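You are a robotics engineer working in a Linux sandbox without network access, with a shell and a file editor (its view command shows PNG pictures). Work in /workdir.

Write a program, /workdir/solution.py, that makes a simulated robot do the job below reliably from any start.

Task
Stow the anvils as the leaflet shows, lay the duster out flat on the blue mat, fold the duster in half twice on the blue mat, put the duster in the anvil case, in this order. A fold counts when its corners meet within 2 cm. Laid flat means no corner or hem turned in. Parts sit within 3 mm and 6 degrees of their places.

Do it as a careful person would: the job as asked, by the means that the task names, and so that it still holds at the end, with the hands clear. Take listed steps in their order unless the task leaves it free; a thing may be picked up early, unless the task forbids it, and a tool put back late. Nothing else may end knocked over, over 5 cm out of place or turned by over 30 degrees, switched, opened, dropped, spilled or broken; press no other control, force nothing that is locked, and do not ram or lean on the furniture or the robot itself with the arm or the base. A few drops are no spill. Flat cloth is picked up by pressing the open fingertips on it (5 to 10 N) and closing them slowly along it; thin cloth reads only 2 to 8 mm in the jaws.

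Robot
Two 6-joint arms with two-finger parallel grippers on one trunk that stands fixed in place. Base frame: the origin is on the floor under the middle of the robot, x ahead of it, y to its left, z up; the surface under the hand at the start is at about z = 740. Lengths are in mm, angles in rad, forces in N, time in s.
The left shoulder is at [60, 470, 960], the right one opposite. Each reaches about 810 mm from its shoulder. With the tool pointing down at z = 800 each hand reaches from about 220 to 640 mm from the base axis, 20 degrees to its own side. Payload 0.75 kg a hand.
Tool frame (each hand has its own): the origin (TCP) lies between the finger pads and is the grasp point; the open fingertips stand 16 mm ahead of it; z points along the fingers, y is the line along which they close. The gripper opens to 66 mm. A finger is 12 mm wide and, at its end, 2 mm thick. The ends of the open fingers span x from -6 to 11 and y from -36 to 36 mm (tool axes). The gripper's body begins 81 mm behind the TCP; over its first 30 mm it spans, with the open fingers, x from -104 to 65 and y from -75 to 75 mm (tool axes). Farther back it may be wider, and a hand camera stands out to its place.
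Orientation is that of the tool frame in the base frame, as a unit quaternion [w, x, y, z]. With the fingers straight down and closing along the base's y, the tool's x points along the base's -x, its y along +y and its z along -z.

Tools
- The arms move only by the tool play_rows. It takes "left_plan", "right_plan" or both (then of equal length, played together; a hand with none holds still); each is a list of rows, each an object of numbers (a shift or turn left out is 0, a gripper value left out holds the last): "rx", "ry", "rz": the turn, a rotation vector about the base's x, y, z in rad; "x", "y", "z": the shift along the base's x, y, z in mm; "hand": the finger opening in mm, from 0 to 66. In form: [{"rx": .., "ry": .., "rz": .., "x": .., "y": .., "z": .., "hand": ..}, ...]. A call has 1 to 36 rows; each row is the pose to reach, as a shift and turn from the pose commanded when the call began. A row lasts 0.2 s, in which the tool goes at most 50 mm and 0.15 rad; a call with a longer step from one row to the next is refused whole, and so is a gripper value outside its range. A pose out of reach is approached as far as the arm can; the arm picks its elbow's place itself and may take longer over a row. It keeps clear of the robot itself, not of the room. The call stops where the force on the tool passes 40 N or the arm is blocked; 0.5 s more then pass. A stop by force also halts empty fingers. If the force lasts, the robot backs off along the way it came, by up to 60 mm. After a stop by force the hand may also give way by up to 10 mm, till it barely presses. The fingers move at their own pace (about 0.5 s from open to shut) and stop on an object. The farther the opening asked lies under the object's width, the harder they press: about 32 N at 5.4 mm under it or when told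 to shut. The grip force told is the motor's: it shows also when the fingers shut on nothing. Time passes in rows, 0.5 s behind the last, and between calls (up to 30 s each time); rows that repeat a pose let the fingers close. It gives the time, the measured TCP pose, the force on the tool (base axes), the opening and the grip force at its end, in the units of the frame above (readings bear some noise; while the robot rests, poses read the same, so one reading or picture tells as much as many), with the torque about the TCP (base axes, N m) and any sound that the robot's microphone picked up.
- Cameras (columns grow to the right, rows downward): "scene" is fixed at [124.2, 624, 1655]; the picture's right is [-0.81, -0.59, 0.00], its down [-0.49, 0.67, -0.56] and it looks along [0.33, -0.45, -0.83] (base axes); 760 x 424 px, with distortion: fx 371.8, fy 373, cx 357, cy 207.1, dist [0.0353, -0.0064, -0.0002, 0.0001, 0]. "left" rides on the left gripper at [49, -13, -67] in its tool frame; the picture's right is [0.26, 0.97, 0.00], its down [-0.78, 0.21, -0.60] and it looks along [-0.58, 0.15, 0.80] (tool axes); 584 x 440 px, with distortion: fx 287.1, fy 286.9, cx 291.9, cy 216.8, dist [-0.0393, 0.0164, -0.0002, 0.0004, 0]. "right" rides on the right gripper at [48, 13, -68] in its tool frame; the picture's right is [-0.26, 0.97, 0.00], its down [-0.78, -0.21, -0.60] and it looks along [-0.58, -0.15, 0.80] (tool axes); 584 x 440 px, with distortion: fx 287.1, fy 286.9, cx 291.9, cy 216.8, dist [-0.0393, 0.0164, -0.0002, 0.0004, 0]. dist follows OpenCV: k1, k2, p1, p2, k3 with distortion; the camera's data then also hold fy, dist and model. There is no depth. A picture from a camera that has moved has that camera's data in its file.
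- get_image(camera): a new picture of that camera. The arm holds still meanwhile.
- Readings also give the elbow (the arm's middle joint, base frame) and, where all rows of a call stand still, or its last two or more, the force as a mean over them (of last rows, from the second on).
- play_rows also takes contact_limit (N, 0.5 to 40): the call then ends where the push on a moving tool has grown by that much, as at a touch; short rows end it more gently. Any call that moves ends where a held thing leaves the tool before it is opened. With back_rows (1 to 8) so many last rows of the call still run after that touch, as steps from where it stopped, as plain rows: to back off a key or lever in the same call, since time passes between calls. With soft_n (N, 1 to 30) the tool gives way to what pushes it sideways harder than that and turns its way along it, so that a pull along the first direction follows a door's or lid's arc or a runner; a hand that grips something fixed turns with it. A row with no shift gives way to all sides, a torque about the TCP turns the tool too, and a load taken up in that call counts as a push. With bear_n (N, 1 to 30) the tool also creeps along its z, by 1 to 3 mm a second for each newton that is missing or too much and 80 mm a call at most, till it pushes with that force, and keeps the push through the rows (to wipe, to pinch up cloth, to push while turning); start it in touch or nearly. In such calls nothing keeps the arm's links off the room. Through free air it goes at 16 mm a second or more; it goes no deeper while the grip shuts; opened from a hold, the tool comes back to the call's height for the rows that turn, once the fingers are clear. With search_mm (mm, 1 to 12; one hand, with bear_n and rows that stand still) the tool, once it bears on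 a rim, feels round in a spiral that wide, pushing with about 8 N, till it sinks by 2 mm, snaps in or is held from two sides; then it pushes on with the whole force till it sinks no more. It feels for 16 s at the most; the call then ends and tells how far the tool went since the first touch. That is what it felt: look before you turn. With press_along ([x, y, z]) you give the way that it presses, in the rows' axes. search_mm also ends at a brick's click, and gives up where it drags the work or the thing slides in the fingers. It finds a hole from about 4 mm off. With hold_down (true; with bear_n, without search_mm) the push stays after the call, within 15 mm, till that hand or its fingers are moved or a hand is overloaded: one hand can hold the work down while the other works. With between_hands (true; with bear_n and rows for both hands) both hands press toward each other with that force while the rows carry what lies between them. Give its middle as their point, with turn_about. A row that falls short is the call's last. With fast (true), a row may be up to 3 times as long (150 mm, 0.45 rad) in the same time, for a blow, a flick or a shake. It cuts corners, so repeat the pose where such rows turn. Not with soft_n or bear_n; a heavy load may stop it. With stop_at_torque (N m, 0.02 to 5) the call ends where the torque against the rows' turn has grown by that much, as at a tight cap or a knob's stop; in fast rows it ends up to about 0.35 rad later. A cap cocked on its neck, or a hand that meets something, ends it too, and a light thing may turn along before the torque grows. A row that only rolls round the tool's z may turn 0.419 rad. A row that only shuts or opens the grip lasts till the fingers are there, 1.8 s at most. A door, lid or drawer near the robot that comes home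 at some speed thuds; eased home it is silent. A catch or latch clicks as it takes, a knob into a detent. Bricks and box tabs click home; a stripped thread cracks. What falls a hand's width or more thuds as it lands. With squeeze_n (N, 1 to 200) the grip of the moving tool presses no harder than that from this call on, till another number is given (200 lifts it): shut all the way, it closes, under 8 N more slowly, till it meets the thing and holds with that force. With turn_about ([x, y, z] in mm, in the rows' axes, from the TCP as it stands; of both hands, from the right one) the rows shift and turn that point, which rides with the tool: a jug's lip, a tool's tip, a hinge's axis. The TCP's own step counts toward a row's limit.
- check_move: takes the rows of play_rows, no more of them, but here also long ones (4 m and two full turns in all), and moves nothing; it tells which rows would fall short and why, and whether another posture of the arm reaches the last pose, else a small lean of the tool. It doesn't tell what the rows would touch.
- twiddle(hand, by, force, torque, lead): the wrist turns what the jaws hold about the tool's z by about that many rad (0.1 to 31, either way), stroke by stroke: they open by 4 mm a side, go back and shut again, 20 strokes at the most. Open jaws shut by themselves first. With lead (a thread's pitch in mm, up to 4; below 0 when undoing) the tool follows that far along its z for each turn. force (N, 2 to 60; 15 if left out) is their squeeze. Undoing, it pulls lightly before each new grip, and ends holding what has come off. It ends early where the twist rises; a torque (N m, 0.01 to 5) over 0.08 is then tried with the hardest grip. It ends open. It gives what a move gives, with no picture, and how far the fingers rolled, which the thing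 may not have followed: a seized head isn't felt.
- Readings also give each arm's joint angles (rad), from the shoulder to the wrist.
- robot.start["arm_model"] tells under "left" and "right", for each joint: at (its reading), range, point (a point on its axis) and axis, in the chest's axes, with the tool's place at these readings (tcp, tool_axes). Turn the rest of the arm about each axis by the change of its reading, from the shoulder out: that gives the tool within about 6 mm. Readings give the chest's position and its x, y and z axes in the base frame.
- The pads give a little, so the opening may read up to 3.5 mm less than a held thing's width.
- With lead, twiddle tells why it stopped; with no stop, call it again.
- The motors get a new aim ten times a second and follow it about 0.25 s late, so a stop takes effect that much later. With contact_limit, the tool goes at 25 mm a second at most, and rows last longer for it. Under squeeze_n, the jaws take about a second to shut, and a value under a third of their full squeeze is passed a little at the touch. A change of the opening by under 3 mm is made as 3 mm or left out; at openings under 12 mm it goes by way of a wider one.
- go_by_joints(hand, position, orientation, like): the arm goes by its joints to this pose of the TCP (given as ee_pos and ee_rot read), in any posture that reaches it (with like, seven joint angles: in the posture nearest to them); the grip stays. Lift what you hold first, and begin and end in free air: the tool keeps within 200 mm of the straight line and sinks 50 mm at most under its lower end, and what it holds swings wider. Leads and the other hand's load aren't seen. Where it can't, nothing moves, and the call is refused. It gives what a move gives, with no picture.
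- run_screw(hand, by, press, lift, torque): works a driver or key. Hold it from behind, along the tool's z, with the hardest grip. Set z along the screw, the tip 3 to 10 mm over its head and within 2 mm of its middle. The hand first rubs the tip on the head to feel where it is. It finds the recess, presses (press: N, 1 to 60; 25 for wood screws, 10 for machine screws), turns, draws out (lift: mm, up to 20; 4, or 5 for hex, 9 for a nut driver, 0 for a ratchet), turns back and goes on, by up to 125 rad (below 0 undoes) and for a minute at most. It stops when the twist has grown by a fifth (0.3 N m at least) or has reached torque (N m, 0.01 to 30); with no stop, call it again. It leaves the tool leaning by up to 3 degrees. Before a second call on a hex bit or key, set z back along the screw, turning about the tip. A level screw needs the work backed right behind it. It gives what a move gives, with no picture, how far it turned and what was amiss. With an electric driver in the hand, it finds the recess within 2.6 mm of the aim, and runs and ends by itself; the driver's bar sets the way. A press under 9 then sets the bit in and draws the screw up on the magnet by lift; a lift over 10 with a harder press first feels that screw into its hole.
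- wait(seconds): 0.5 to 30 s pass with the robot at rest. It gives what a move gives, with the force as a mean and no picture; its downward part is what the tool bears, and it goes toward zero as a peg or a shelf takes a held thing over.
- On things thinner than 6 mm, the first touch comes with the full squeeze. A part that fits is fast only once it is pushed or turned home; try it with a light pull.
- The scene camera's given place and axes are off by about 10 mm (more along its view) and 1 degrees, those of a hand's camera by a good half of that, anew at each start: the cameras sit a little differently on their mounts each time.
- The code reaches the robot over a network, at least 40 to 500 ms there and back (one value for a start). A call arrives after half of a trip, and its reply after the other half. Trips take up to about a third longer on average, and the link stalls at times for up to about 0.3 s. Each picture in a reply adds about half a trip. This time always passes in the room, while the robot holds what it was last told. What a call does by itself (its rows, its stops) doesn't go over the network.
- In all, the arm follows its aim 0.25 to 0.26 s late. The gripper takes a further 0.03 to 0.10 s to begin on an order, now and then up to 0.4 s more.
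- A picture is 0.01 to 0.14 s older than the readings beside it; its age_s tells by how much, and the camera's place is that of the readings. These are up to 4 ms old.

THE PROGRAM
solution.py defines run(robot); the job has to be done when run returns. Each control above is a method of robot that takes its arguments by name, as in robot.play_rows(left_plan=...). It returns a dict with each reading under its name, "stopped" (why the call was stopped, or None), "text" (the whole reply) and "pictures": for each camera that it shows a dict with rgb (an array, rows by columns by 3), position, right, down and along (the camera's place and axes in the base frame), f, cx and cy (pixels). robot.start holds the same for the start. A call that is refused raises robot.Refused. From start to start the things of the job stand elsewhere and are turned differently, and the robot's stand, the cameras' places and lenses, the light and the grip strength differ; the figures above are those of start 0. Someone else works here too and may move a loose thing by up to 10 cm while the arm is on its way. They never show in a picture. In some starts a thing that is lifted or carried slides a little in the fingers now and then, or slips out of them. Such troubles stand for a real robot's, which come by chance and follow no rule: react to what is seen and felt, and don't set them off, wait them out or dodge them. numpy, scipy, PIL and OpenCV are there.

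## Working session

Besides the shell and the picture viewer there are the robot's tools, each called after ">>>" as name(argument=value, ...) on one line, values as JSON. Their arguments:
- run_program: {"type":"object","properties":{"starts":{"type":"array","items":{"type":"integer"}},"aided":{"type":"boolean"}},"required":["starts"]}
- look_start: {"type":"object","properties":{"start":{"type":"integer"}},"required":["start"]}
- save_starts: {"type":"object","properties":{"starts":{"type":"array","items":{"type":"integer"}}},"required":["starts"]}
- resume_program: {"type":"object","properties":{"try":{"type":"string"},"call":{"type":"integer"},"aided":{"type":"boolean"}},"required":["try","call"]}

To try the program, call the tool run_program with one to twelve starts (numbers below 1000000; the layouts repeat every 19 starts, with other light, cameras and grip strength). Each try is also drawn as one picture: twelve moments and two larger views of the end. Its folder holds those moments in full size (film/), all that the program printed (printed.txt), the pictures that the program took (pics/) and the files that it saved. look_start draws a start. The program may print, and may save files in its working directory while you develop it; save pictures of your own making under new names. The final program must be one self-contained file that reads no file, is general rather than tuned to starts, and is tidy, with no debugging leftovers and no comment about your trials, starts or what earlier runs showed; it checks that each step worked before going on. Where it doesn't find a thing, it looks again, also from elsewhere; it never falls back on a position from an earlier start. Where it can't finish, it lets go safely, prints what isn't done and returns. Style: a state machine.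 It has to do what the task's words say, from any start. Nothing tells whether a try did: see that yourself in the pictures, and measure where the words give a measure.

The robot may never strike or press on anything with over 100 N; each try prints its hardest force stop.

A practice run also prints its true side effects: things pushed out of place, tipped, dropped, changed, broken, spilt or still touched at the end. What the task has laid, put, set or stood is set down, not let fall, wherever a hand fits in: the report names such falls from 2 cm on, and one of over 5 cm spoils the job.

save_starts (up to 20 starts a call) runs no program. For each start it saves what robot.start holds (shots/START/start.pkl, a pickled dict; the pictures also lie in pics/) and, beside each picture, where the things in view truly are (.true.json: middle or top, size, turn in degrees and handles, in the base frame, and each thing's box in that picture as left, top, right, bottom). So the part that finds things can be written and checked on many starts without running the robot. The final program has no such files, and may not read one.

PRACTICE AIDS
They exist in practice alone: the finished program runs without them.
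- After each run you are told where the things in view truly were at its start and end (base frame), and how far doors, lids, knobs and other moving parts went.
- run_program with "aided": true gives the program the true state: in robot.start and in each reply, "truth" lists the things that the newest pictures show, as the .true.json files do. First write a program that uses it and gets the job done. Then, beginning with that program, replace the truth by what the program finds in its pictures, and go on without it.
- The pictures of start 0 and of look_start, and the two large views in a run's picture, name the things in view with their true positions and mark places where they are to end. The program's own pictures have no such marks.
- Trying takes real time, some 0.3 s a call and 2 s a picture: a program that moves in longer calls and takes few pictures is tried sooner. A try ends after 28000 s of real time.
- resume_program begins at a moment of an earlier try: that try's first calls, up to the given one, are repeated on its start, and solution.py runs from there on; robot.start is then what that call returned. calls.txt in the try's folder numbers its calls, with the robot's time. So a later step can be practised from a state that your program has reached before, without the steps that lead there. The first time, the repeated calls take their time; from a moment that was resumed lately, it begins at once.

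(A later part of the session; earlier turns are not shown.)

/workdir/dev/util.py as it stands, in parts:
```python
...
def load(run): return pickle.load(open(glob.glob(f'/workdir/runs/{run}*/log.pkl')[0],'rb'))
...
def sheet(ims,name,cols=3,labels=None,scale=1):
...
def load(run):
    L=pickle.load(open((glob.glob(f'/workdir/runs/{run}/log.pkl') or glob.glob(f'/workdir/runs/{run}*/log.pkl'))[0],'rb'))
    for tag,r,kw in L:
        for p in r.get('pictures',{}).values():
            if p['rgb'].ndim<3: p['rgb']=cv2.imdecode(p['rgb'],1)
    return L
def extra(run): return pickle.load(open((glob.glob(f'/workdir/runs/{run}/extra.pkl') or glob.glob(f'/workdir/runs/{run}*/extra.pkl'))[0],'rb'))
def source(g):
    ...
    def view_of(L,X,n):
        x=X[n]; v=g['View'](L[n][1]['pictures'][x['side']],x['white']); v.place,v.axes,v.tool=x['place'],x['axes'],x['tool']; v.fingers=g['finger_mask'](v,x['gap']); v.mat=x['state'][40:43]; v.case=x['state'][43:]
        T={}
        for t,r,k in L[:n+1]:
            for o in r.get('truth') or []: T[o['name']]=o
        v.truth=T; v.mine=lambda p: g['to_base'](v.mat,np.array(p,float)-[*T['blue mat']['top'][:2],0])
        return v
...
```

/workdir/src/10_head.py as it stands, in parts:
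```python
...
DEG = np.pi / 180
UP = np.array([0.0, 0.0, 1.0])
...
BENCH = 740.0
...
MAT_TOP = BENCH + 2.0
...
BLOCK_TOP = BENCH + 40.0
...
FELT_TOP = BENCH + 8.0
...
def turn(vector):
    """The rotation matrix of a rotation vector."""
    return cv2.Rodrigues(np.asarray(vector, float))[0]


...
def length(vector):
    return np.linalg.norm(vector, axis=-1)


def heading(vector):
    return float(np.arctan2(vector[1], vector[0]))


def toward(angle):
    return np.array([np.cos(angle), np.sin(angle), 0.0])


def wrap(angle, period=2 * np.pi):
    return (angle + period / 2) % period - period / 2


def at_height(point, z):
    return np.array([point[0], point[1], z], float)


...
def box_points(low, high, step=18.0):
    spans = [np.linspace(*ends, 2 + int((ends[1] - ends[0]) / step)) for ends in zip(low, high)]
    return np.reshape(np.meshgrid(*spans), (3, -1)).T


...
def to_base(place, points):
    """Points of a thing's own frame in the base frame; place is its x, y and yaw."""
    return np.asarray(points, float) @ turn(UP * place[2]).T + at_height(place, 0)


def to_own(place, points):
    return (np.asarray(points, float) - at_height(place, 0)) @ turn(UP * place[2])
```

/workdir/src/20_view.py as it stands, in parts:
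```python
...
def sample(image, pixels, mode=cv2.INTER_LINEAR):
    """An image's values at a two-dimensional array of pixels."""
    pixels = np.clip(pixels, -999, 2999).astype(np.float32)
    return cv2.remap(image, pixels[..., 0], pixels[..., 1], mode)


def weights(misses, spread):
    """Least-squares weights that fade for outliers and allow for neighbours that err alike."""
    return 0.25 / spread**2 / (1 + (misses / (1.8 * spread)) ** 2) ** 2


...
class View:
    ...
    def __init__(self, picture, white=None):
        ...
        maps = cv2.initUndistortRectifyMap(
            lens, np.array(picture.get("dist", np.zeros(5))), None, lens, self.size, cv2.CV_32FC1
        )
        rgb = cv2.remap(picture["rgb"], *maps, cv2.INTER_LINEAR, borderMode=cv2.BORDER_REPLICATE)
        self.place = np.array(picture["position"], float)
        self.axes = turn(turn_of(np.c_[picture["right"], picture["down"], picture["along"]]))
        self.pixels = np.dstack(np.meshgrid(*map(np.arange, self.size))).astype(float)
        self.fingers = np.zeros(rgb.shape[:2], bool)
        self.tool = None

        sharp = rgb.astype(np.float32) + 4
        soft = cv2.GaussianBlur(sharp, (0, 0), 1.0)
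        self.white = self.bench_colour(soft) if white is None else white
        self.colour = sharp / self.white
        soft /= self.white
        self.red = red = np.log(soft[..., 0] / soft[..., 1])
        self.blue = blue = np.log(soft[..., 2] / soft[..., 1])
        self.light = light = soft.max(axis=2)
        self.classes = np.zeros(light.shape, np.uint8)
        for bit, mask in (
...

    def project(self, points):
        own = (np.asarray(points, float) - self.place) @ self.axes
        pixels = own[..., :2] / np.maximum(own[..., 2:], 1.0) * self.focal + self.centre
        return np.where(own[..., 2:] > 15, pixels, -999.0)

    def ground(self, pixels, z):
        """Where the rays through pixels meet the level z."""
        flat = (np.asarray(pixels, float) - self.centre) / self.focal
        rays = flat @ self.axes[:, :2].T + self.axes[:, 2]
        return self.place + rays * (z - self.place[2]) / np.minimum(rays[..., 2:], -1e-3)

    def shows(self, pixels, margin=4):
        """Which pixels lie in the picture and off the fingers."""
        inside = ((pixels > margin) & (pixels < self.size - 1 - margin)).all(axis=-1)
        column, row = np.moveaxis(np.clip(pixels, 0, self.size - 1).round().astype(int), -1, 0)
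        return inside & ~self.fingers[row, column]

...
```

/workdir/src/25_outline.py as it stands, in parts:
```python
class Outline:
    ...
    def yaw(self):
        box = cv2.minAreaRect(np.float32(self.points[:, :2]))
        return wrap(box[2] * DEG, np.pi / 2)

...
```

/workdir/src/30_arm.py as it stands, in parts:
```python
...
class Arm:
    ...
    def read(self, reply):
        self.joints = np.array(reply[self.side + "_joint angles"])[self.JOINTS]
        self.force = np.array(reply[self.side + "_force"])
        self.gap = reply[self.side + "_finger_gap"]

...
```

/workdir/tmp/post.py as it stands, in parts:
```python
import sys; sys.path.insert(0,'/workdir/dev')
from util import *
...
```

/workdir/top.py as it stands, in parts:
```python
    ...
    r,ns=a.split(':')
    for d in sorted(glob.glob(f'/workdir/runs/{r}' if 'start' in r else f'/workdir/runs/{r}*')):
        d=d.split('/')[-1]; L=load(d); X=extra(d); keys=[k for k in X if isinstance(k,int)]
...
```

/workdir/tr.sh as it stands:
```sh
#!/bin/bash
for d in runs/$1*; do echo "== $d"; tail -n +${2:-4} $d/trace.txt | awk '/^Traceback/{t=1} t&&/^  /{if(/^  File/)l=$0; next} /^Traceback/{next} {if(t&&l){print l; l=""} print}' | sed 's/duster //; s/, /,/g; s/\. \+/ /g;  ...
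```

>>> run_program(starts=[8,15,16,17,18], aided=true)

```text
start 8: the program ran to its end; ended at 160 s after 81 calls; force stops 0; side effects: none; picture: runs/034_start8/film.png
truly, at the start (base frame, mm): flat anvil middle [300.0, 152.0, 760.0], turned -82.0 degrees; vee anvil middle [372.0, 379.0, 763.0], turned -30.0 degrees; ball anvil middle [335.0, 251.0, 765.0], turned 136.0 degrees; spot anvil middle [295.0, 94.0, 767.0], turned 74.0 degrees; duster middle [537.0, -457.0, 738.0], its own corners [[441.0, -576.0, 667.0], [709.0, -558.0, 742.0], [630.0, -286.0, 743.0], [361.0, -370.0, 741.0]], 96% lying open; blue mat top [485.0, -125.0, 742.0], turned -90.0 degrees; anvil case top [488.0, 195.0, 748.0], turned -90.0 degrees; anvil case middle [525.0, 195.0, 760.0], turned -90.0 degrees
truly, at the end (base frame, mm): vee anvil middle [426.0, 8.0, 757.0], turned -128.0 degrees; ball anvil middle [547.0, 396.0, 755.0], turned 132.0 degrees; spot anvil middle [458.0, 203.0, 762.0], turned 76.0 degrees; duster middle [537.0, -457.0, 738.0], its own corners [[441.0, -576.0, 667.0], [709.0, -558.0, 742.0], [630.0, -286.0, 743.0], [361.0, -370.0, 741.0]], 96% lying open; blue mat top [485.0, -125.0, 742.0], turned -90.0 degrees; anvil case top [488.0, 195.0, 748.0], turned -90.0 degrees; anvil case middle [525.0, 195.0, 760.0], turned -90.0 degrees; red terminal nut middle [620.0, 545.0, 751.0], turned 90.0 degrees; brass test panel middle [697.0, 530.0, 810.0], turned -90.0 degrees; nickel anode middle [763.0, 505.0, 810.0], turned -90.0 degrees

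start 15: the program ran to its end; ended at 140 s after 82 calls; force stops 0; side effects: none; picture: runs/034_start15/film.png
truly, at the start (base frame, mm): flat anvil middle [382.0, 478.0, 760.0], turned -124.0 degrees; vee anvil middle [306.0, 382.0, 763.0], turned -98.0 degrees; ball anvil middle [312.0, 297.0, 765.0], turned -10.0 degrees; spot anvil middle [345.0, 242.0, 767.0], turned -94.0 degrees; duster middle [437.0, -294.0, 741.0], its own corners [[254.0, -390.0, 741.0], [523.0, -475.0, 741.0], [613.0, -206.0, 743.0], [344.0, -121.0, 743.0]], 100% lying open; blue mat top [485.0, -25.0, 742.0], turned -90.0 degrees; anvil case top [488.0, 295.0, 748.0], turned -90.0 degrees; anvil case middle [525.0, 295.0, 760.0], turned -90.0 degrees
truly, at the end (base frame, mm): flat anvil middle [472.0, 301.0, 768.0], turned -108.0 degrees; vee anvil middle [424.0, 108.0, 757.0], turned -164.0 degrees; ball anvil middle [459.0, 476.0, 755.0], turned 85.0 degrees; spot anvil middle [332.0, 248.0, 754.0], turned -112.0 degrees; duster middle [437.0, -294.0, 741.0], its own corners [[254.0, -390.0, 741.0], [523.0, -475.0, 741.0], [613.0, -206.0, 743.0], [344.0, -121.0, 743.0]], 100% lying open; blue mat top [485.0, -25.0, 742.0], turned -90.0 degrees; anvil case top [488.0, 295.0, 748.0], turned -90.0 degrees; anvil case middle [525.0, 295.0, 760.0], turned -90.0 degrees

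start 16: the program ran to its end; ended at 134 s after 81 calls; force stops 0; side effects: none; picture: runs/034_start16/film.png
truly, at the start (base frame, mm): flat anvil middle [348.0, 309.0, 760.0], turned -92.0 degrees; vee anvil middle [470.0, 465.0, 763.0], turned -107.0 degrees; ball anvil middle [310.0, 400.0, 765.0], turned -49.0 degrees; spot anvil middle [354.0, 219.0, 767.0], turned -111.0 degrees; duster middle [484.0, -308.0, 741.0], its own corners [[316.0, -428.0, 741.0], [594.0, -475.0, 741.0], [645.0, -196.0, 743.0], [368.0, -149.0, 743.0]], 100% lying open; blue mat top [485.0, -25.0, 742.0], turned -90.0 degrees; anvil case top [488.0, 295.0, 748.0], turned -90.0 degrees; anvil case middle [525.0, 295.0, 760.0], turned -90.0 degrees
truly, at the end (base frame, mm): flat anvil middle [421.0, 96.0, 758.0], turned -117.0 degrees; vee anvil middle [540.0, 507.0, 755.0], turned -102.0 degrees; ball anvil middle [460.0, 278.0, 763.0], turned -135.0 degrees; spot anvil middle [335.0, 242.0, 754.0], turned -143.0 degrees; duster middle [484.0, -308.0, 741.0], its own corners [[316.0, -428.0, 741.0], [594.0, -475.0, 741.0], [645.0, -196.0, 743.0], [368.0, -149.0, 743.0]], 100% lying open; blue mat top [485.0, -25.0, 742.0], turned -90.0 degrees; anvil case top [488.0, 295.0, 748.0], turned -90.0 degrees; anvil case middle [525.0, 295.0, 760.0], turned -90.0 degrees

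start 17: the program ran to its end; ended at 162 s after 85 calls; force stops 0; side effects: none; picture: runs/034_start17/film.png
truly, at the start (base frame, mm): flat anvil middle [307.0, 267.0, 760.0], turned -108.0 degrees; vee anvil middle [317.0, 395.0, 763.0], turned 34.0 degrees; ball anvil middle [460.0, 499.0, 765.0], turned -53.0 degrees; spot anvil middle [298.0, 194.0, 767.0], turned 86.0 degrees; duster middle [494.0, -379.0, 733.0], its own corners [[318.0, -471.0, 713.0], [590.0, -468.0, 644.0], [664.0, -286.0, 741.0], [390.0, -219.0, 744.0]], 86% lying open; blue mat top [485.0, -25.0, 742.0], turned -90.0 degrees; anvil case top [488.0, 295.0, 748.0], turned -90.0 degrees; anvil case middle [525.0, 295.0, 760.0], turned -90.0 degrees
truly, at the end (base frame, mm): flat anvil middle [419.0, 100.0, 758.0], turned -139.0 degrees; vee anvil middle [472.0, 304.0, 763.0], turned 30.0 degrees; ball anvil middle [542.0, 475.0, 755.0], turned -121.0 degrees; spot anvil middle [320.0, 219.0, 754.0], turned 29.0 degrees; duster middle [494.0, -379.0, 733.0], its own corners [[318.0, -471.0, 713.0], [590.0, -468.0, 644.0], [664.0, -286.0, 741.0], [390.0, -219.0, 744.0]], 86% lying open; blue mat top [485.0, -25.0, 742.0], turned -90.0 degrees; anvil case top [488.0, 295.0, 748.0], turned -90.0 degrees; anvil case middle [525.0, 295.0, 760.0], turned -90.0 degrees

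start 18: the program ran to its end; ended at 135 s after 76 calls; force stops 0; side effects: ac vee on the floor; picture: runs/034_start18/film.png
truly, at the start (base frame, mm): flat anvil middle [304.0, 293.0, 760.0], turned -167.0 degrees; vee anvil middle [318.0, 435.0, 763.0], turned -145.0 degrees; ball anvil middle [399.0, 440.0, 765.0], turned 133.0 degrees; spot anvil middle [320.0, 232.0, 767.0], turned -116.0 degrees; duster middle [464.0, -344.0, 739.0], its own corners [[270.0, -417.0, 741.0], [524.0, -475.0, 670.0], [649.0, -280.0, 741.0], [393.0, -161.0, 743.0]], 100% lying open; blue mat top [485.0, -25.0, 742.0], turned -90.0 degrees; anvil case top [488.0, 295.0, 748.0], turned -90.0 degrees; anvil case middle [525.0, 295.0, 760.0], turned -90.0 degrees
truly, at the end (base frame, mm): flat anvil middle [478.0, 295.0, 764.0], turned 116.0 degrees; vee anvil middle [130.0, 487.0, 15.0], turned 107.0 degrees; ball anvil middle [548.0, 484.0, 755.0], turned 87.0 degrees; spot anvil middle [426.0, 112.0, 756.0], turned -173.0 degrees; duster middle [464.0, -344.0, 739.0], its own corners [[270.0, -417.0, 741.0], [524.0, -475.0, 670.0], [649.0, -280.0, 741.0], [393.0, -161.0, 743.0]], 100% lying open; blue mat top [485.0, -25.0, 742.0], turned -90.0 degrees; anvil case top [488.0, 295.0, 748.0], turned -90.0 degrees
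d: it found no way there; nothing moved
```

```bash
cd /workdir; ./tr.sh 034 4 190 | grep -v CLOSE | sed "s/'//g; s/,box.*//"; python - <<'E'
import sys; sys.path.insert(0,'dev')
from util import *
ims=[];lab=[]
for s in (8,15,16,17,18):
    L=load(f'034_start{s}'); P=[(n,r['pictures']['left']['rgb']) for n,(t,r,k) in enumerate(L) if 'left' in r.get('pictures',{})][-8::2]
    for n,im in P: ims.append(im[:220,150:430]); lab.append(f'{s}:{n}')
sheet(ims,'tmp/a.png',4,lab,0.9)
E
```

```text
== runs/034_start15
 [32] play_rows stopped in row 7 (left hand): the held thing left the tool; the commanded pose is now the measured one
70 {name: flat anvil,centre: [472.0,301.0,768.0],size: [40.0,40.0,40.0],yaw: -108.0,tilt: 90,foot_top_z: [740.0,796.0]}
74 {name: vee anvil,centre: [424.0,108.0,757.0],size: [33.0,33.0,47.0],yaw: -164.0,tilt: 74,foot_top_z: [734.0,781.0]}
78 {name: ball anvil,centre: [459.0,476.0,755.0],size: [30.0,30.0,51.0],yaw: 85.0,tilt: 90,foot_top_z: [735.0,775.0]}
82 {name: spot anvil,centre: [332.0,248.0,754.0],size: [28.0,28.0,54.0],yaw: -112.0,tilt: 80,foot_top_z: [735.0,774.0]}
== runs/034_start16
69 {name: flat anvil,centre: [421.0,96.0,758.0],size: [40.0,40.0,40.0],yaw: -117.0,tilt: 67,foot_top_z: [731.0,785.0]}
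73 {name: vee anvil,centre: [540.0,507.0,755.0],size: [33.0,33.0,47.0],yaw: -102.0,tilt: 74,foot_top_z: [731.0,780.0]}
77 {name: ball anvil,centre: [460.0,278.0,763.0],size: [30.0,30.0,51.0],yaw: -135.0,tilt: 77,foot_top_z: [737.0,789.0]}
81 {name: spot anvil,centre: [335.0,242.0,754.0],size: [28.0,28.0,54.0],yaw: -143.0,tilt: 80,foot_top_z: [731.0,777.0]}
== runs/034_start17
73 {name: flat anvil,centre: [419.0,100.0,758.0],size: [40.0,40.0,40.0],yaw: -139.0,tilt: 67,foot_top_z: [725.0,792.0]}
77 {name: vee anvil,centre: [472.0,304.0,763.0],size: [33.0,33.0,47.0],yaw: 30.0,tilt: 74,foot_top_z: [735.0,792.0]}
81 {name: ball anvil,centre: [542.0,475.0,755.0],size: [30.0,30.0,51.0],yaw: -121.0,tilt: 77,foot_top_z: [729.0,781.0]}
85 {name: spot anvil,centre: [320.0,219.0,754.0],size: [28.0,28.0,54.0],yaw: 29.0,tilt: 80,foot_top_z: [735.0,774.0]}
== runs/034_start18
 [36] play_rows stopped in row 4 (left hand): the held thing left the tool; the commanded pose is now the measured one
74 {name: flat anvil,centre: [478.0,295.0,764.0],size: [40.0,40.0,40.0],yaw: 116.0,tilt: 67,foot_top_z: [731.0,798.0]}
 [75] play_rows ["left hand out of reach,approached as far as the arm can: row 15 (row 15: the arm would meet the robots body; short by 22.0 mm and 0.052 rad)"]
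Refused: it found no way there; nothing moved

== runs/034_start8
69 {name: flat anvil,centre: [275.0,175.0,760.0],size: [40.0,40.0,40.0],yaw: -68.0,tilt: 180,foot_top_z: [740.0,780.0]}
73 {name: vee anvil,centre: [426.0,8.0,757.0],size: [33.0,33.0,47.0],yaw: -128.0,tilt: 74,foot_top_z: [732.0,783.0]}
77 {name: ball anvil,centre: [547.0,396.0,755.0],size: [30.0,30.0,51.0],yaw: 132.0,tilt: 77,foot_top_z: [729.0,781.0]}
81 {name: spot anvil,centre: [458.0,203.0,762.0],size: [28.0,28.0,54.0],yaw: 76.0,tilt: 90,foot_top_z: [745.0,779.0]}
```

View /workdir/tmp/a.png

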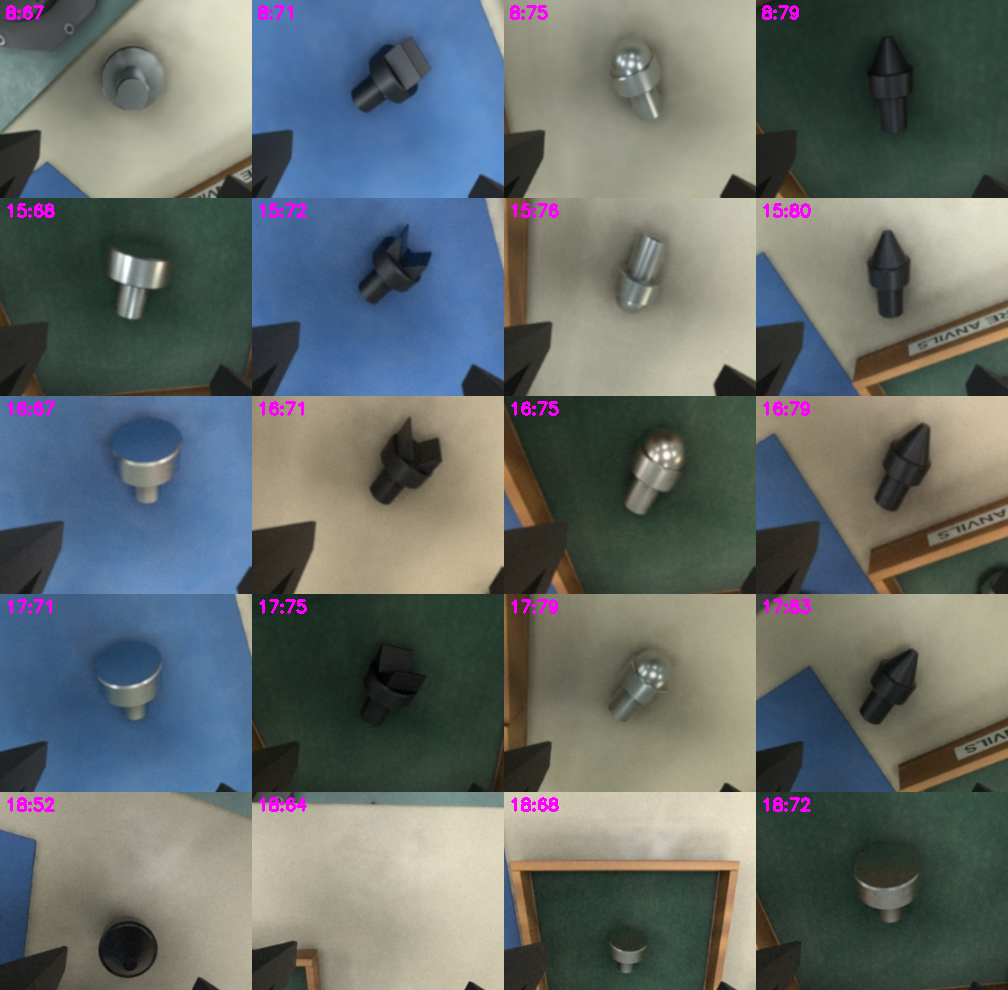

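```bash
cd /workdir && cat > src/27_anvil.py <<'E'
# ---------------------------------------------------------------- the anvils


def rings(*profile):
    """Points on a solid of revolution, from pairs of radius and height."""
    circle = np.array([toward(angle) for angle in np.arange(24) * np.pi / 12])
    return np.vstack([circle * radius + UP * z for radius, z in profile])


class Shape:
    """One kind of anvil, as convex parts stacked along z; z is 0 under the head."""

    def __init__(self, radius, head, crown, dark):
        self.radius, self.head, self.dark = radius, head, dark
        self.parts = [
            rings((SHANK_RADIUS - 1, -SHANK), (SHANK_RADIUS, 1 - SHANK), (SHANK_RADIUS, 0)),
            rings((radius, 0), (radius, head - 1)),
            rings((radius - 0.3, head - 0.7), (radius - 1, head)),
            *crown,
        ]
        self.points = np.vstack(self.parts)
        # Polished sides mirror what is behind them, so their outline counts for little.
        self.weights = [1.0] * 4 if dark else [0.3, 0.3, 1.0, 1.0]
        self.resting_lean = np.arctan2(SHANK, radius - SHANK_RADIUS - 0.8)


SHANK, SHANK_RADIUS, VEE_HALF = 24.0, 9.0, 11.6
DOME = [(13 * np.cos(angle), 14 + 13 * np.sin(angle)) for angle in np.linspace(0, np.pi / 2, 7)]
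SHAPES = {
    "flat": Shape(20.0, 16.0, [], False),
    "vee": Shape(16.5, 11.0, [box_points((-VEE_HALF, -VEE_HALF, 11), (VEE_HALF, VEE_HALF, 23))], True),
    "ball": Shape(15.0, 14.0, [rings(*DOME)], False),
    "spot": Shape(14.0, 14.0, [rings((11.5, 14), (2.5, 30))], True),
}


class Anvil:
    """An anvil at a pose: the middle under its head, and axes with z up it and x along a groove."""

    def __init__(self, name, place, axes, score=0.0):
        self.name, self.shape = name, SHAPES[name]
        self.place, self.axes, self.score = place, axes, score

    @classmethod
    def resting(cls, name, point, lean=0.0, yaw=0.0, spin=0.0):
        """An anvil on the surface at a point, leaning toward the heading yaw."""
        axes = turn(UP * yaw) @ turn([0, lean, 0]) @ turn(UP * spin)
        return cls(name, point - UP * (SHAPES[name].points @ axes[2]).min(), axes)

    def lean(self):
        return float(np.arccos(np.clip(self.axes[2, 2], -1, 1)))

    def edges(self, view):
        """Pixels on the visible edges, and their doubled headings as weighted complex numbers."""
        shape, hulls, lines = self.shape, [], []
        eye = (view.place - self.place) @ self.axes[:, 2]
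        away = [abs(eye - np.clip(eye, part[:, 2].min(), part[:, 2].max())) for part in shape.parts]
        for index in np.argsort(away):
            pixels = view.project(shape.parts[index] @ self.axes.T + self.place)
            hull = cv2.convexHull(np.float32(pixels))[:, 0] @ [1, 1j]
            sides = np.roll(hull, -1) - hull
            shares = np.arange(0.1, 1, 0.2) if len(hull) < 12 else np.array([0.5])
            if len(hull) >= 12:
                counts = np.ceil(abs(sides) / abs(sides).sum() * 16).astype(int)
            else:
                counts = np.ceil(abs(sides) / abs(sides).sum() * 24).astype(int)
            steps = np.repeat(sides / np.maximum(counts, 1), counts)
            points = hull[0] + np.cumsum(steps) - steps / 2
            for corners, ways in hulls:
                outside = ((points[:, None] - corners) / ways).imag.min(axis=1) < -0.6
                points, steps = points[outside], steps[outside]
            hulls.append((hull, np.exp(1j * np.angle(sides))))
            lines.append((points, shape.weights[index] * steps**2 / (abs(steps) + 1e-9)))
        points, ways = map(np.concatenate, zip(*lines))
        return np.c_[points.real, points.imag], ways / (abs(ways).sum() + 1e-9)

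    def matched(self, view, reach, step, held=False):
        """This anvil shifted to where its edges best meet the picture's, within reach mm."""
        pixels, ways = self.edges(view)
        middle = self.place + self.axes[:, 2] * self.shape.head
        depth = (middle - view.place) @ view.axes[:, 2]
        scale = view.focal[0] / depth
        span = np.arange(-reach, reach + step / 2, step) * scale
        shifts = np.reshape(np.meshgrid(span, span), (2, -1)).T
        grain = sample(view.grain(step * scale), shifts[:, None] + pixels)
        scores = grain.reshape(len(shifts), -1) @ np.c_[ways.real, ways.imag].ravel()
        shift = shifts[scores.argmax()]
        if held:
            move = view.axes[:, :2] @ shift / scale
        else:
            move = view.ground(view.project(middle) + shift, middle[2]) - middle
        return Anvil(self.name, self.place + move, self.axes, scores.max())

    def brightness(self, view):
        pixels = view.project(self.shape.points * [0.6, 0.6, 0.9] @ self.axes.T + self.place)
        return sample(view.light, pixels[None])[0]


E
python - <<'E'
s=open('/workdir/src/20_view.py').read()
s=s.replace('''        self.tool = None

''','''        self.tool = None
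        self.grains = {}

''')
s=s.replace('''    def project(self, points):''','''    def grain(self, step):
        """Each pixel's edge strength (0 to 1) at its doubled heading, for a search in such steps."""
        level = int(np.clip(round(2 * np.log2(step)), 0, 5))
        if level not in self.grains:
            blur = 0.75 * 2 ** (level / 2.5)
            image = cv2.GaussianBlur(np.sqrt(self.colour), (0, 0), blur)
            down, across = np.gradient(image * np.float32(blur), axis=(0, 1))
            power = (down**2 + across**2).sum(axis=2)
            peak = ndimage.maximum_filter(power, 1 + 2 * round(2 * blur))
            grain = np.dstack([(down**2 - across**2).sum(axis=2), -2 * (down * across).sum(axis=2)])
            floor = GF * np.median(power) + GC ** 2
            grain *= (~self.fingers / np.sqrt((power + floor) * (peak + floor)))[..., None]
            self.grains[level] = grain.astype(np.float32)
        return self.grains[level]

    def project(self, points):''')
open('/workdir/src/20_view.py','w').write(s)
E
cat > dev/adata.py <<'E'
import sys; sys.path.insert(0,'/workdir/dev')
from util import *
source(globals())
GF,GC=6,0.008
def views(runs):
    for d in sorted(x for r in runs for x in glob.glob(f'/workdir/runs/{r}' + ('' if 'start' in r else '*'))):
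        d=d.split('/')[-1]; L=load(d); X=extra(d)
        for n in X:
            if isinstance(n,int) and n>7 and X[n]['side']=='left':
                v=view_of(L,X,n); v.tag=f'{d}:{n}'; v.gap=X[n]['gap']; c=v.truth['anvil case']; v.anvils={}
                for t in L[n][1].get('truth') or []:
                    if t['name'].endswith(' anvil'):
                        v.anvils[t['name'][:-6]]=(to_base(v.case,to_own([*c['centre'][:2],(c['yaw']+90)*DEG],t['centre'])),t['yaw']*DEG+np.pi/2,t['tilt'],t['size'][2])
                yield v
def draw(v,anvils,box=None,sc=3):
    im=cv2.resize(np.clip(np.sqrt(v.colour)*225,0,255).astype(np.uint8),None,fx=sc,fy=sc,interpolation=cv2.INTER_CUBIC)
    for a in anvils:
        for p in a.edges(v)[0]: cv2.circle(im,tuple(((p+.5)*sc).astype(int).tolist()),1,(255,0,0),-1)
    if box:
        c=(anvils[0].edges(v)[0]+.5)*sc; w=np.ptp(c,axis=0).max()*1.25; c=(c.min(0)+c.max(0))/2
        im=cv2.resize(cv2.getRectSubPix(im,(int(w),int(w)),tuple(c.tolist())),(box,box),interpolation=cv2.INTER_AREA)
    return im
E
cat > tmp/t.py <<'E'
exec(open('/workdir/dev/adata.py').read())
import time
ims=[];lab=[]
for v in views(['032_start5']):
    if int(v.tag.split(':')[1]) not in (20,23,44,47,65,69,88,92): continue
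    name=min(v.anvils,key=lambda k:length((v.anvils[k][0]-v.tool[0])[:2])); p,yaw,tilt,h=v.anvils[name]
    a=Anvil.resting(name,at_height(p,BENCH),spin=yaw); t=time.time(); a=a.matched(v,10,1).matched(v,1.5,0.3); print(v.tag,name,a.place-p,a.score,time.time()-t)
    ims.append(draw(v,[a],330)); lab.append(name)
sheet(ims,'/workdir/tmp/a.png',4,lab)
E
python tmp/t.py
```

```text
032_start5:20 flat [0.6 0.3 4. ] 0.5196029980478005 0.0527801513671875
032_start5:23 flat [0.7 0.3 4. ] 0.45152669670360474 0.04997825622558594
032_start5:44 vee [ 0.8 -0.1  1. ] 0.46034100437745495 0.050165653228759766
032_start5:47 vee [-0.3 -0.5  1. ] 0.41081698317381926 0.04689383506774902
032_start5:65 ball [ 0.5  0.6 -1. ] 0.5483846809054475 0.04537463188171387
032_start5:69 ball [ 0.9 -0.2 -1. ] 0.5114609691111234 0.044899940490722656
032_start5:88 spot [-0.3 -0.  -3. ] 0.5694873913527511 0.060733795166015625
032_start5:92 spot [-0.   0.5 -3. ] 0.4598787312067291 0.06037616729736328
```

View /workdir/tmp/a.png

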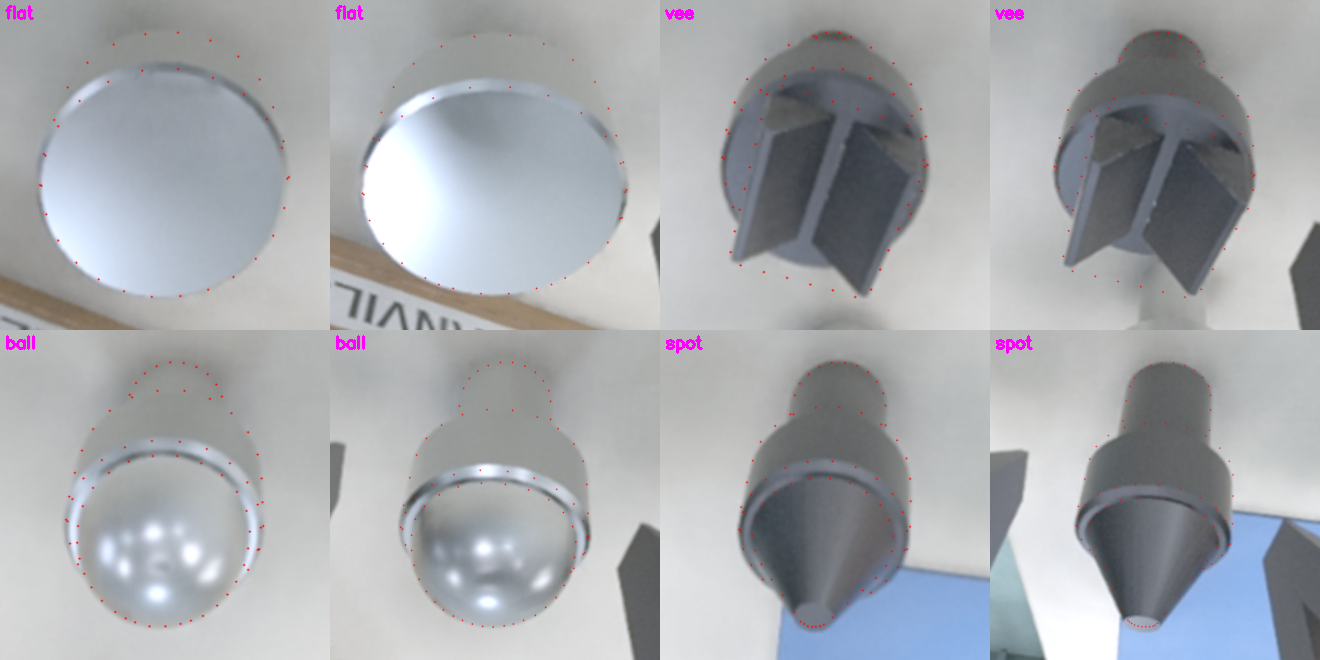

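```bash
cd /workdir && cat > src/27_anvil.py <<'E'
# ---------------------------------------------------------------- the anvils


def rings(*profile):
    """Points on a solid of revolution, from pairs of radius and height."""
    circle = np.array([toward(angle) for angle in np.arange(24) * np.pi / 12])
    return np.vstack([circle * radius + UP * z for radius, z in profile])


def wedge(sign):
    """The corners of one cheek of the vee anvil's groove."""
    profile = ((1.2, 11), (11.7, 11), (11.7, 23), (10.5, 23))
    return np.array([(x, sign * y, z) for x in (-11.4, 11.4) for y, z in profile])


class Shape:
    """One kind of anvil, as convex parts stacked along z; z is 0 under the head."""

    def __init__(self, radius, head, crown, dark):
        self.radius, self.head, self.dark = radius, head, dark
        self.parts = [
            rings((SHANK_RADIUS - 1, -SHANK), (SHANK_RADIUS, 1 - SHANK), (SHANK_RADIUS, 0)),
            rings((radius - 0.2, 0), (radius - 0.2, head - 1)),
            rings((radius - 0.3, head - 0.8), (radius - 1, head)),
            *crown,
        ]
        self.points = np.vstack(self.parts)
        # Polished sides mirror what is behind them, so their outline counts for little.
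        self.weights = [1.0 if dark else 0.3] * 2 + [1.0] * 3
        self.resting_lean = np.arctan2(SHANK, radius - SHANK_RADIUS - 0.6)


DOME = [(13.2 * np.cos(angle), 14 + 13 * np.sin(angle)) for angle in np.linspace(0, np.pi / 2, 7)]
SHAPES = {
    "flat": Shape(20.0, 16.0, [], dark=False),
    "vee": Shape(16.5, 11.0, [wedge(-1), wedge(1)], dark=True),
    "ball": Shape(15.0, 14.0, [rings(*DOME)], dark=False),
    "spot": Shape(14.0, 14.0, [rings((12, 14), (2.5, 30))], dark=True),
}


def best(anvils):
    return max(anvils, key=lambda anvil: anvil.score)


class Anvil:
    """An anvil at a pose: the middle under its head, and axes with z up it and x along a groove."""

    def __init__(self, name, place, axes, score=0.0):
        self.name, self.shape = name, SHAPES[name]
        self.place, self.axes, self.score = place, axes, score
        self.middle = place + axes[:, 2] * self.shape.head / 2
        self.lean = float(np.arccos(np.clip(axes[2, 2], -1, 1)))

    @classmethod
    def resting(cls, name, point, lean=0.0, yaw=0.0, spin=0.0):
        """An anvil on the surface at a point, leaning toward the heading yaw."""
        axes = turn(UP * yaw) @ turn([0, lean, 0]) @ turn(UP * spin)
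        return cls(name, point - UP * (SHAPES[name].points @ axes[2]).min(), axes)

    def changed(self, shift=0.0, swing=np.zeros(3)):
        """This anvil shifted, and turned about the middle of its head."""
        axes = turn(swing) @ self.axes
        return Anvil(self.name, self.middle + shift - axes[:, 2] * self.shape.head / 2, axes)

    def edges(self, view):
        """Pixels on the visible edges, and their doubled headings as weighted complex numbers."""
        eye = (view.place - self.place) @ self.axes
        away = [
            abs(eye[2] - np.clip(eye[2], part[0, 2], part[-1, 2])) + 1e-4 * length(eye - part[1])
            for part in self.shape.parts
        ]
        hulls, lines = [], []
        for index in np.argsort(away):
            pixels = view.project(self.shape.parts[index] @ self.axes.T + self.place)
            hull = cv2.convexHull(np.float32(pixels))[:, 0] @ [1, 1j]
            sides = np.roll(hull, -1) - hull + 1e-9
            counts = np.ceil(16 * abs(sides) / abs(sides).sum()).astype(int)
            steps = np.repeat(sides / counts, counts)
            points = hull[0] + np.cumsum(steps) - steps / 2
            for corners, ways in hulls:
                outside = ((points[:, None] - corners) / ways).imag.min(axis=1) < -0.6
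                points, steps = points[outside], steps[outside]
            hulls.append((hull, sides / abs(sides)))
            lines.append((points, self.shape.weights[index] * steps**2 / abs(steps)))
        points, ways = map(np.concatenate, zip(*lines))
        return np.c_[points.real, points.imag], ways / abs(ways).sum()

    def matched(self, view, reach, step, held=False):
        """This anvil shifted by at most reach to where its edges best meet the picture's."""
        pixels, ways = self.edges(view)
        scale = view.focal[0] / max((self.middle - view.place) @ view.axes[:, 2], 30.0)
        span = np.arange(-reach, reach + step / 2, step) * scale
        shifts = np.reshape(np.meshgrid(span, span), (2, -1)).T
        grain = sample(view.grain(step * scale), shifts[:, None] + pixels)
        scores = grain.reshape(len(shifts), -1) @ np.float32([ways.real, ways.imag]).T.ravel()
        shift = shifts[scores.argmax()]
        if held:
            move = view.axes[:, :2] @ shift / scale
        else:
            move = view.ground(view.project(self.middle) + shift, self.middle[2]) - self.middle
        inside = shift + 0.7 * pixels + 0.3 * pixels.mean(axis=0)
        shine = np.percentile(sample(view.light, inside[None]), 75)
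        wrong = np.interp(shine, *(((0.42, 0.6), (0, 1)) if self.shape.dark else ((0.2, 0.4), (1, 0))))
        result = Anvil(self.name, self.place + move, self.axes, scores.max() * (1 - 0.6 * wrong))
        result.shine = shine
        return result

    def refined(self, view):
        """This resting anvil with its turn and its place fitted closely."""
        anvil = self
        axles = [UP] * bool(0.1 < self.lean < 3) + [None] * (self.name == "vee")
        for turns, reach, step in ((np.arange(-30, 31, 10), 6, 1.0), (np.arange(-6, 7, 3), 2, 0.5)):
            for axle in axles:
                swings = np.outer(turns * DEG, anvil.axes[:, 2] if axle is None else axle)
                anvil = best(anvil.changed(0, swing).matched(view, reach, step) for swing in swings)
        return anvil.matched(view, 3, 0.4)


def seek(view, names, spots, fallen):
    """The anvils of these names that a view shows near spots on the surfaces, by name."""
    found = []
    for name in names:
        spins = np.arange(0, np.pi, np.pi / 4) if name == "vee" else [0.0]
        poses = [(0.0, 0.0)]
        if name in fallen:
            leans = SHAPES[name].resting_lean, np.pi / 2
            poses += [(lean, yaw) for lean in leans for yaw in np.arange(0, 360, 24) * DEG]
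            poses += [(np.pi, 0.0)] * (name in ("flat", "vee"))
        tries = (Anvil.resting(name, at, *pose, spin) for at in spots for pose in poses for spin in spins)
        rough = sorted((anvil.matched(view, 16, 1.6) for anvil in tries), key=lambda a: -a.score)
        found += [anvil.refined(view) for anvil in rough[: 6 + len(poses) // 3]]
    chosen = {}
    for anvil in sorted(found, key=lambda anvil: -anvil.score):
        if all(length(anvil.middle - other.middle) > 26 for other in chosen.values()):
            chosen.setdefault(anvil.name, anvil)
    return chosen


E
sed -i 's/^HOLE_Y = .*/&\nSHANK, SHANK_RADIUS = 24.0, 9.0/' src/10_head.py
cat >> dev/adata.py <<'E'
def surface(v,p):
    own=to_own(v.case,p); onmat=abs(to_own(v.mat,p)[...,:2]).max(-1)<200
    incase=(abs(own[...,0])<138)&(abs(own[...,1])<104)
    return np.select([incase&(own[...,0]>58),incase,onmat],[BLOCK_TOP,FELT_TOP,MAT_TOP],BENCH)
def spots_of(v):
    g=to_base(v.case,np.dstack(np.meshgrid(np.arange(-264,90,1.5),np.arange(-260,345,1.5),[0.])))
    z=surface(v,g); px=v.project(g+UP*(z[...,None]+28)); d=length(g+UP*770-v.place)
    G=sample(v.grain(1.5*287/(v.place[2]-770)),px)*(v.shows(px)&(d<1.45*(v.place[2]-770)))[...,None]
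    s=np.hypot(G[...,0],G[...,1]); G=G*(s>0.45)[...,None]; s=s*(s>0.45)
    r=ndimage.gaussian_filter(s,9)-length(ndimage.gaussian_filter(G,(9,9,0)))
    pk=(r==ndimage.maximum_filter(r,15))&(r>0.01)&(z<770)
    o=np.argsort(-r[pk]); return (g+UP*z[...,None])[pk][o],r[pk][o]
E
cat > tmp/t.py <<'E'
exec(open('/workdir/dev/adata.py').read())
import time
for v in views(['033_start1','033_start7','034_start8','034_start15']):
    if v.gap<40 or to_own(v.case,v.tool[0])[0]>60: continue
    S,r=spots_of(v); out=[]
    for name,(p,yaw,tilt,h) in v.anvils.items():
        if not v.shows(v.project(p),15) or length(p-v.place)>1.4*(v.place[2]-770): continue
        d=length((S-p)[:,:2]); out.append(f'{name}{tilt} d{d.min():.0f} r{r[d.argmin()]:.3f} #{d.argmin()}' if len(S) else name+' NONE')
    print(v.tag[9:],int(v.place[2]),len(S),*out,sep=' | ')
E
python tmp/t.py
```

```text
1:12 | 1032 | 9 | vee0 d13 r0.249 #2 | ball0 d9 r0.279 #0 | spot0 d2 r0.161 #4
1:14 | 1031 | 8 | flat0 d20 r0.205 #1 | vee0 d6 r0.152 #3 | ball0 d9 r0.158 #2 | spot0 d11 r0.129 #4
1:16 | 1033 | 6 | flat0 d5 r0.203 #1
1:19 | 881 | 3 | flat0 d10 r0.107 #1
1:21 | 845 | 2 | flat0 d11 r0.182 #0
1:34 | 890 | 3 | vee0 d11 r0.140 #1 | ball0 d5 r0.180 #0
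1:36 | 855 | 3 | vee0 d11 r0.102 #2 | ball0 d8 r0.102 #1
1:49 | 881 | 2 | ball0 d5 r0.158 #0
1:51 | 844 | 1 | ball0 d2 r0.153 #0
1:64 | 876 | 1 | spot0 d14 r0.130 #0
1:66 | 839 | 1 | spot0 d11 r0.077 #0
1:78 | 965 | 3 | vee0 d73 r0.012 #2 | ball0 d76 r0.153 #1 | spot0 d53 r0.153 #1
7:12 | 1021 | 4 | flat0 d7 r0.145 #2 | ball0 d7 r0.263 #0 | spot0 d3 r0.127 #3
7:14 | 1021 | 4 | vee0 d19 r0.237 #0 | ball0 d1 r0.174 #1
7:16 | 1021 | 5 | vee0 d12 r0.202 #0 | ball0 d13 r0.161 #1
7:19 | 873 | 3 | flat0 d10 r0.037 #2 | ball0 d8 r0.150 #0
7:21 | 838 | 2 | flat0 d8 r0.068 #0
7:28 | 987 | 5 | flat0 d4 r0.213 #1 | ball0 d10 r0.246 #0 | spot0 d2 r0.152 #3
7:31 | 882 | 3 | vee0 d10 r0.134 #0
7:33 | 845 | 2 | vee0 d21 r0.140 #0
7:46 | 874 | 1 | ball0 d8 r0.137 #0
7:48 | 838 | 1 | ball0 d8 r0.160 #0
7:61 | 868 | 1 | spot0 d10 r0.133 #0
7:63 | 833 | 1 | spot0 d12 r0.091 #0
7:75 | 957 | 2 | vee0 d81 r0.121 #0 | ball0 d73 r0.064 #1 | spot0 d56 r0.064 #1
15:12 | 1034 | 7 | vee0 d12 r0.270 #1 | ball0 d6 r0.251 #2 | spot0 d2 r0.221 #3
15:14 | 1034 | 6 | flat0 d13 r0.140 #3 | vee0 d9 r0.174 #2 | ball0 d13 r0.182 #1 | spot0 d26 r0.131 #4
15:17 | 896 | 2 | flat0 d13 r0.187 #0
15:27 | 896 | 4 | vee0 d11 r0.160 #1 | ball0 d9 r0.167 #0
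15:38 | 896 | 4 | ball0 d3 r0.175 #0 | spot0 d17 r0.150 #1
15:48 | 896 | 3 | spot0 d8 r0.175 #0
15:58 | 1034 | 8 | flat90 d16 r0.244 #0 | spot80 d20 r0.121 #3
15:60 | 1034 | 7 | ball90 d11 r0.174 #2 | spot80 d19 r0.120 #4
15:62 | 1034 | 3 | flat90 d13 r0.165 #0 | ball90 d15 r0.135 #1
15:64 | 1034 | 8 | flat90 d12 r0.145 #6 | vee74 d19 r0.173 #4 | ball90 d18 r0.201 #2
15:66 | 1034 | 7 | flat90 d16 r0.165 #2 | vee74 d12 r0.159 #3 | spot80 d36 r0.157 #4
15:68 | 933 | 3 | flat90 d11 r0.121 #0
15:70 | 926 | 5 | flat90 d12 r0.109 #3
15:72 | 934 | 1 | vee74 d11 r0.158 #0
15:74 | 926 | 2 | vee74 d9 r0.164 #0
15:76 | 932 | 2 | ball90 d12 r0.197 #0
15:78 | 926 | 3 | ball90 d11 r0.137 #1
15:80 | 932 | 8 | spot80 d13 r0.090 #2
15:82 | 926 | 7 | spot80 d10 r0.088 #4
8:12 | 1026 | 8 | flat0 d11 r0.254 #2 | ball0 d9 r0.328 #0 | spot0 d1 r0.172 #4
8:14 | 1026 | 6 | vee0 d11 r0.212 #2 | ball0 d5 r0.242 #0
8:17 | 888 | 5 | flat0 d14 r0.097 #2
8:27 | 888 | 3 | vee0 d10 r0.153 #0
8:37 | 890 | 4 | ball0 d1 r0.190 #1
8:47 | 888 | 4 | flat180 d20 r0.227 #0 | spot0 d5 r0.184 #1
8:57 | 1027 | 7 | flat180 d11 r0.210 #1 | spot90 d35 r0.185 #2
8:59 | 1025 | 5 | flat180 d28 r0.262 #0
8:61 | 1026 | 4 | ball77 d15 r0.197 #1 | spot90 d16 r0.129 #2
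8:63 | 1026 | 9 | vee74 d11 r0.268 #2 | spot90 d13 r0.119 #5
8:65 | 1022 | 3 | vee74 d17 r0.204 #0
8:67 | 926 | 5 | flat180 d14 r0.221 #0
8:69 | 918 | 4 | flat180 d14 r0.189 #0
8:71 | 925 | 2 | vee74 d15 r0.186 #0
8:73 | 907 | 1 | vee74 d16 r0.179 #0
8:75 | 926 | 3 | ball77 d16 r0.177 #0
8:77 | 918 | 4 | ball77 d13 r0.195 #0
8:79 | 924 | 7 | spot90 d11 r0.094 #1
8:81 | 917 | 5 | spot90 d10 r0.094 #1
```

```bash
cd /workdir && cat >> dev/adata.py <<'E'
def spots_of(v):
    g=to_base(v.case,np.dstack(np.meshgrid(np.arange(-264,90,1.5),np.arange(-260,345,1.5),[0.])))
    z=surface(v,g); px=v.project(g+UP*(z[...,None]+28)); d=length(g+UP*770-v.place); ok=v.shows(px)&(d<1.45*(v.place[2]-770)+20)
    G=sample(v.grain(1.5*287/(v.place[2]-770)),px)*ok[...,None]
    s=np.hypot(G[...,0],G[...,1]); G=G*(s>0.45)[...,None]; s=s*(s>0.45)
    r=ndimage.gaussian_filter(s,9)-length(ndimage.gaussian_filter(G,(9,9,0)))
    pk=((r>0.025)&(z<770)&ok)[4::16,::16]
    return (g+UP*z[...,None])[4::16,::16][pk]
E
cat > tmp/t.py <<'E'
exec(open('/workdir/dev/adata.py').read())
import time
cv2.setNumThreads(1)
res=[]; t0=time.time()
for v in views(sys.argv[2:]):
    if v.gap<45 or to_own(v.case,v.tool[0])[0]>40 or v.tool[0][2]<805: continue
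    S=spots_of(v); F=seek(v,list(SHAPES),S,())
    for name in SHAPES:
        t=v.anvils.get(name); a=F.get(name); vis=t is not None and t[2]<5 and t[0][2]<772 and v.shows(Anvil.resting(name,at_height(t[0],740)).edges(v)[0]).mean()>0.9 and length(t[0]-v.place)<1.4*(v.place[2]-770)
        e=(a.place-t[0])[:2] if a and t else np.array([99,99.])
        res.append((v.tag,name,v.place[2]>950,vis,a.score if a else 0,e,wrap(heading(a.axes[:,0])-t[1],np.pi)/DEG if a and t else 0,a.shine if a else 0,min([(length((a.place-u[0])[:2]),k) for k,u in v.anvils.items()]+[(999,'')]) if a else None))
pickle.dump(res,open(f'/workdir/tmp/res{sys.argv[1]}.pkl','wb')); print(time.time()-t0,len(res)/4)
E
cat > tmp/s.py <<'E'
import pickle,numpy as np
np.set_printoptions(precision=2,suppress=True,linewidth=200)
R=sum([pickle.load(open(f'/workdir/tmp/res{i}.pkl','rb')) for i in (0,1)],[])
for far in (1,0):
  for name in ('flat','vee','ball','spot'):
    r=[x for x in R if x[1]==name and x[2]==far]; good=[x for x in r if x[3] and np.hypot(*x[5])<9]; miss=[x for x in r if x[3] and np.hypot(*x[5])>=9]; fp=sorted([x for x in r if np.hypot(*x[5])>=9],key=lambda x:-x[4])
    print(far,name,len(good),'score',np.percentile([x[4] for x in good],[0,10,50]),'shine',np.percentile([x[7] for x in good],[0,50,100]),'spin',np.percentile([abs(x[6]) for x in good],[50,90,100]) if name=='vee' else '','miss',[x[0][9:] for x in miss]); print('      fp',[(x[0][9:],round(float(x[4]),2),x[8][1] if x[8] and x[8][0]<20 else '') for x in fp[:5]], 'other',[(x[0][9:],round(float(x[4]),2)) for x in fp if x[8] and x[8][0]>20][:2])
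E
export OMP_NUM_THREADS=1 OPENBLAS_NUM_THREADS=1; python tmp/t.py 0 032 033_start1 033_start2 & python tmp/t.py 1 033_start{3,4,6,7,9,10,12,13}; wait; python tmp/s.py
```

```text
21.348971366882324 64.0
21.877532243728638 64.0
1 flat 19 score [0.53 0.56 0.62] shine [0.69 1.27 1.63] spin  miss []
      fp [('6:16', 0.33, ''), ('5:16', 0.33, ''), ('10:16', 0.3, 'flat'), ('12:14', 0.29, ''), ('3:16', 0.28, '')] other [('6:16', 0.33), ('5:16', 0.33)]
1 vee 31 score [0.45 0.53 0.6 ] shine [0.2  0.29 0.44] spin [1. 2. 3.] miss []
      fp [('4:16', 0.23, ''), ('1:16', 0.22, ''), ('14:14', 0.19, 'vee'), ('10:12', 0.16, ''), ('7:75', 0.16, '')] other [('4:16', 0.23), ('1:16', 0.22)]
1 ball 20 score [0.35 0.41 0.48] shine [0.55 0.66 0.85] spin  miss ['0:14', '11:12', '5:14', '2:12', '12:16', '13:12', '3:16', '4:14']
      fp [('12:14', 0.48, ''), ('12:12', 0.48, ''), ('5:14', 0.48, ''), ('13:12', 0.47, ''), ('12:16', 0.47, 'ball')] other [('12:14', 0.48), ('12:12', 0.48)]
1 spot 19 score [0.45 0.48 0.59] shine [0.18 0.23 0.36] spin  miss []
      fp [('4:14', 0.2, ''), ('14:14', 0.19, ''), ('9:14', 0.18, ''), ('4:16', 0.18, 'vee'), ('7:14', 0.17, '')] other [('4:14', 0.2), ('14:14', 0.19)]
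0 flat 20 score [0.47 0.51 0.56] shine [0.51 0.84 1.08] spin  miss []
      fp [('1:49', 0.3, ''), ('1:34', 0.26, ''), ('3:68', 0.25, ''), ('1:64', 0.25, ''), ('12:64', 0.24, '')] other [('1:49', 0.3), ('1:34', 0.26)]
0 vee 15 score [0.53 0.54 0.57] shine [0.17 0.22 0.3 ] spin [0. 2. 2.] miss []
      fp [('9:19', 0.2, ''), ('3:23', 0.19, ''), ('4:49', 0.19, ''), ('5:18', 0.19, ''), ('3:19', 0.14, '')] other [('9:19', 0.2), ('3:23', 0.19)]
0 ball 20 score [0.28 0.43 0.49] shine [0.53 0.65 0.78] spin  miss []
      fp [('3:19', 0.29, ''), ('0:50', 0.28, ''), ('11:43', 0.26, ''), ('0:97', 0.23, ''), ('4:34', 0.23, '')] other [('3:19', 0.29), ('0:50', 0.28)]
0 spot 18 score [0.46 0.51 0.53] shine [0.16 0.22 0.25] spin  miss []
      fp [('9:19', 0.15, ''), ('5:18', 0.1, ''), ('6:19', 0.09, ''), ('0:25', 0.09, ''), ('6:49', 0.09, '')] other [('9:19', 0.15), ('5:18', 0.1)]
```

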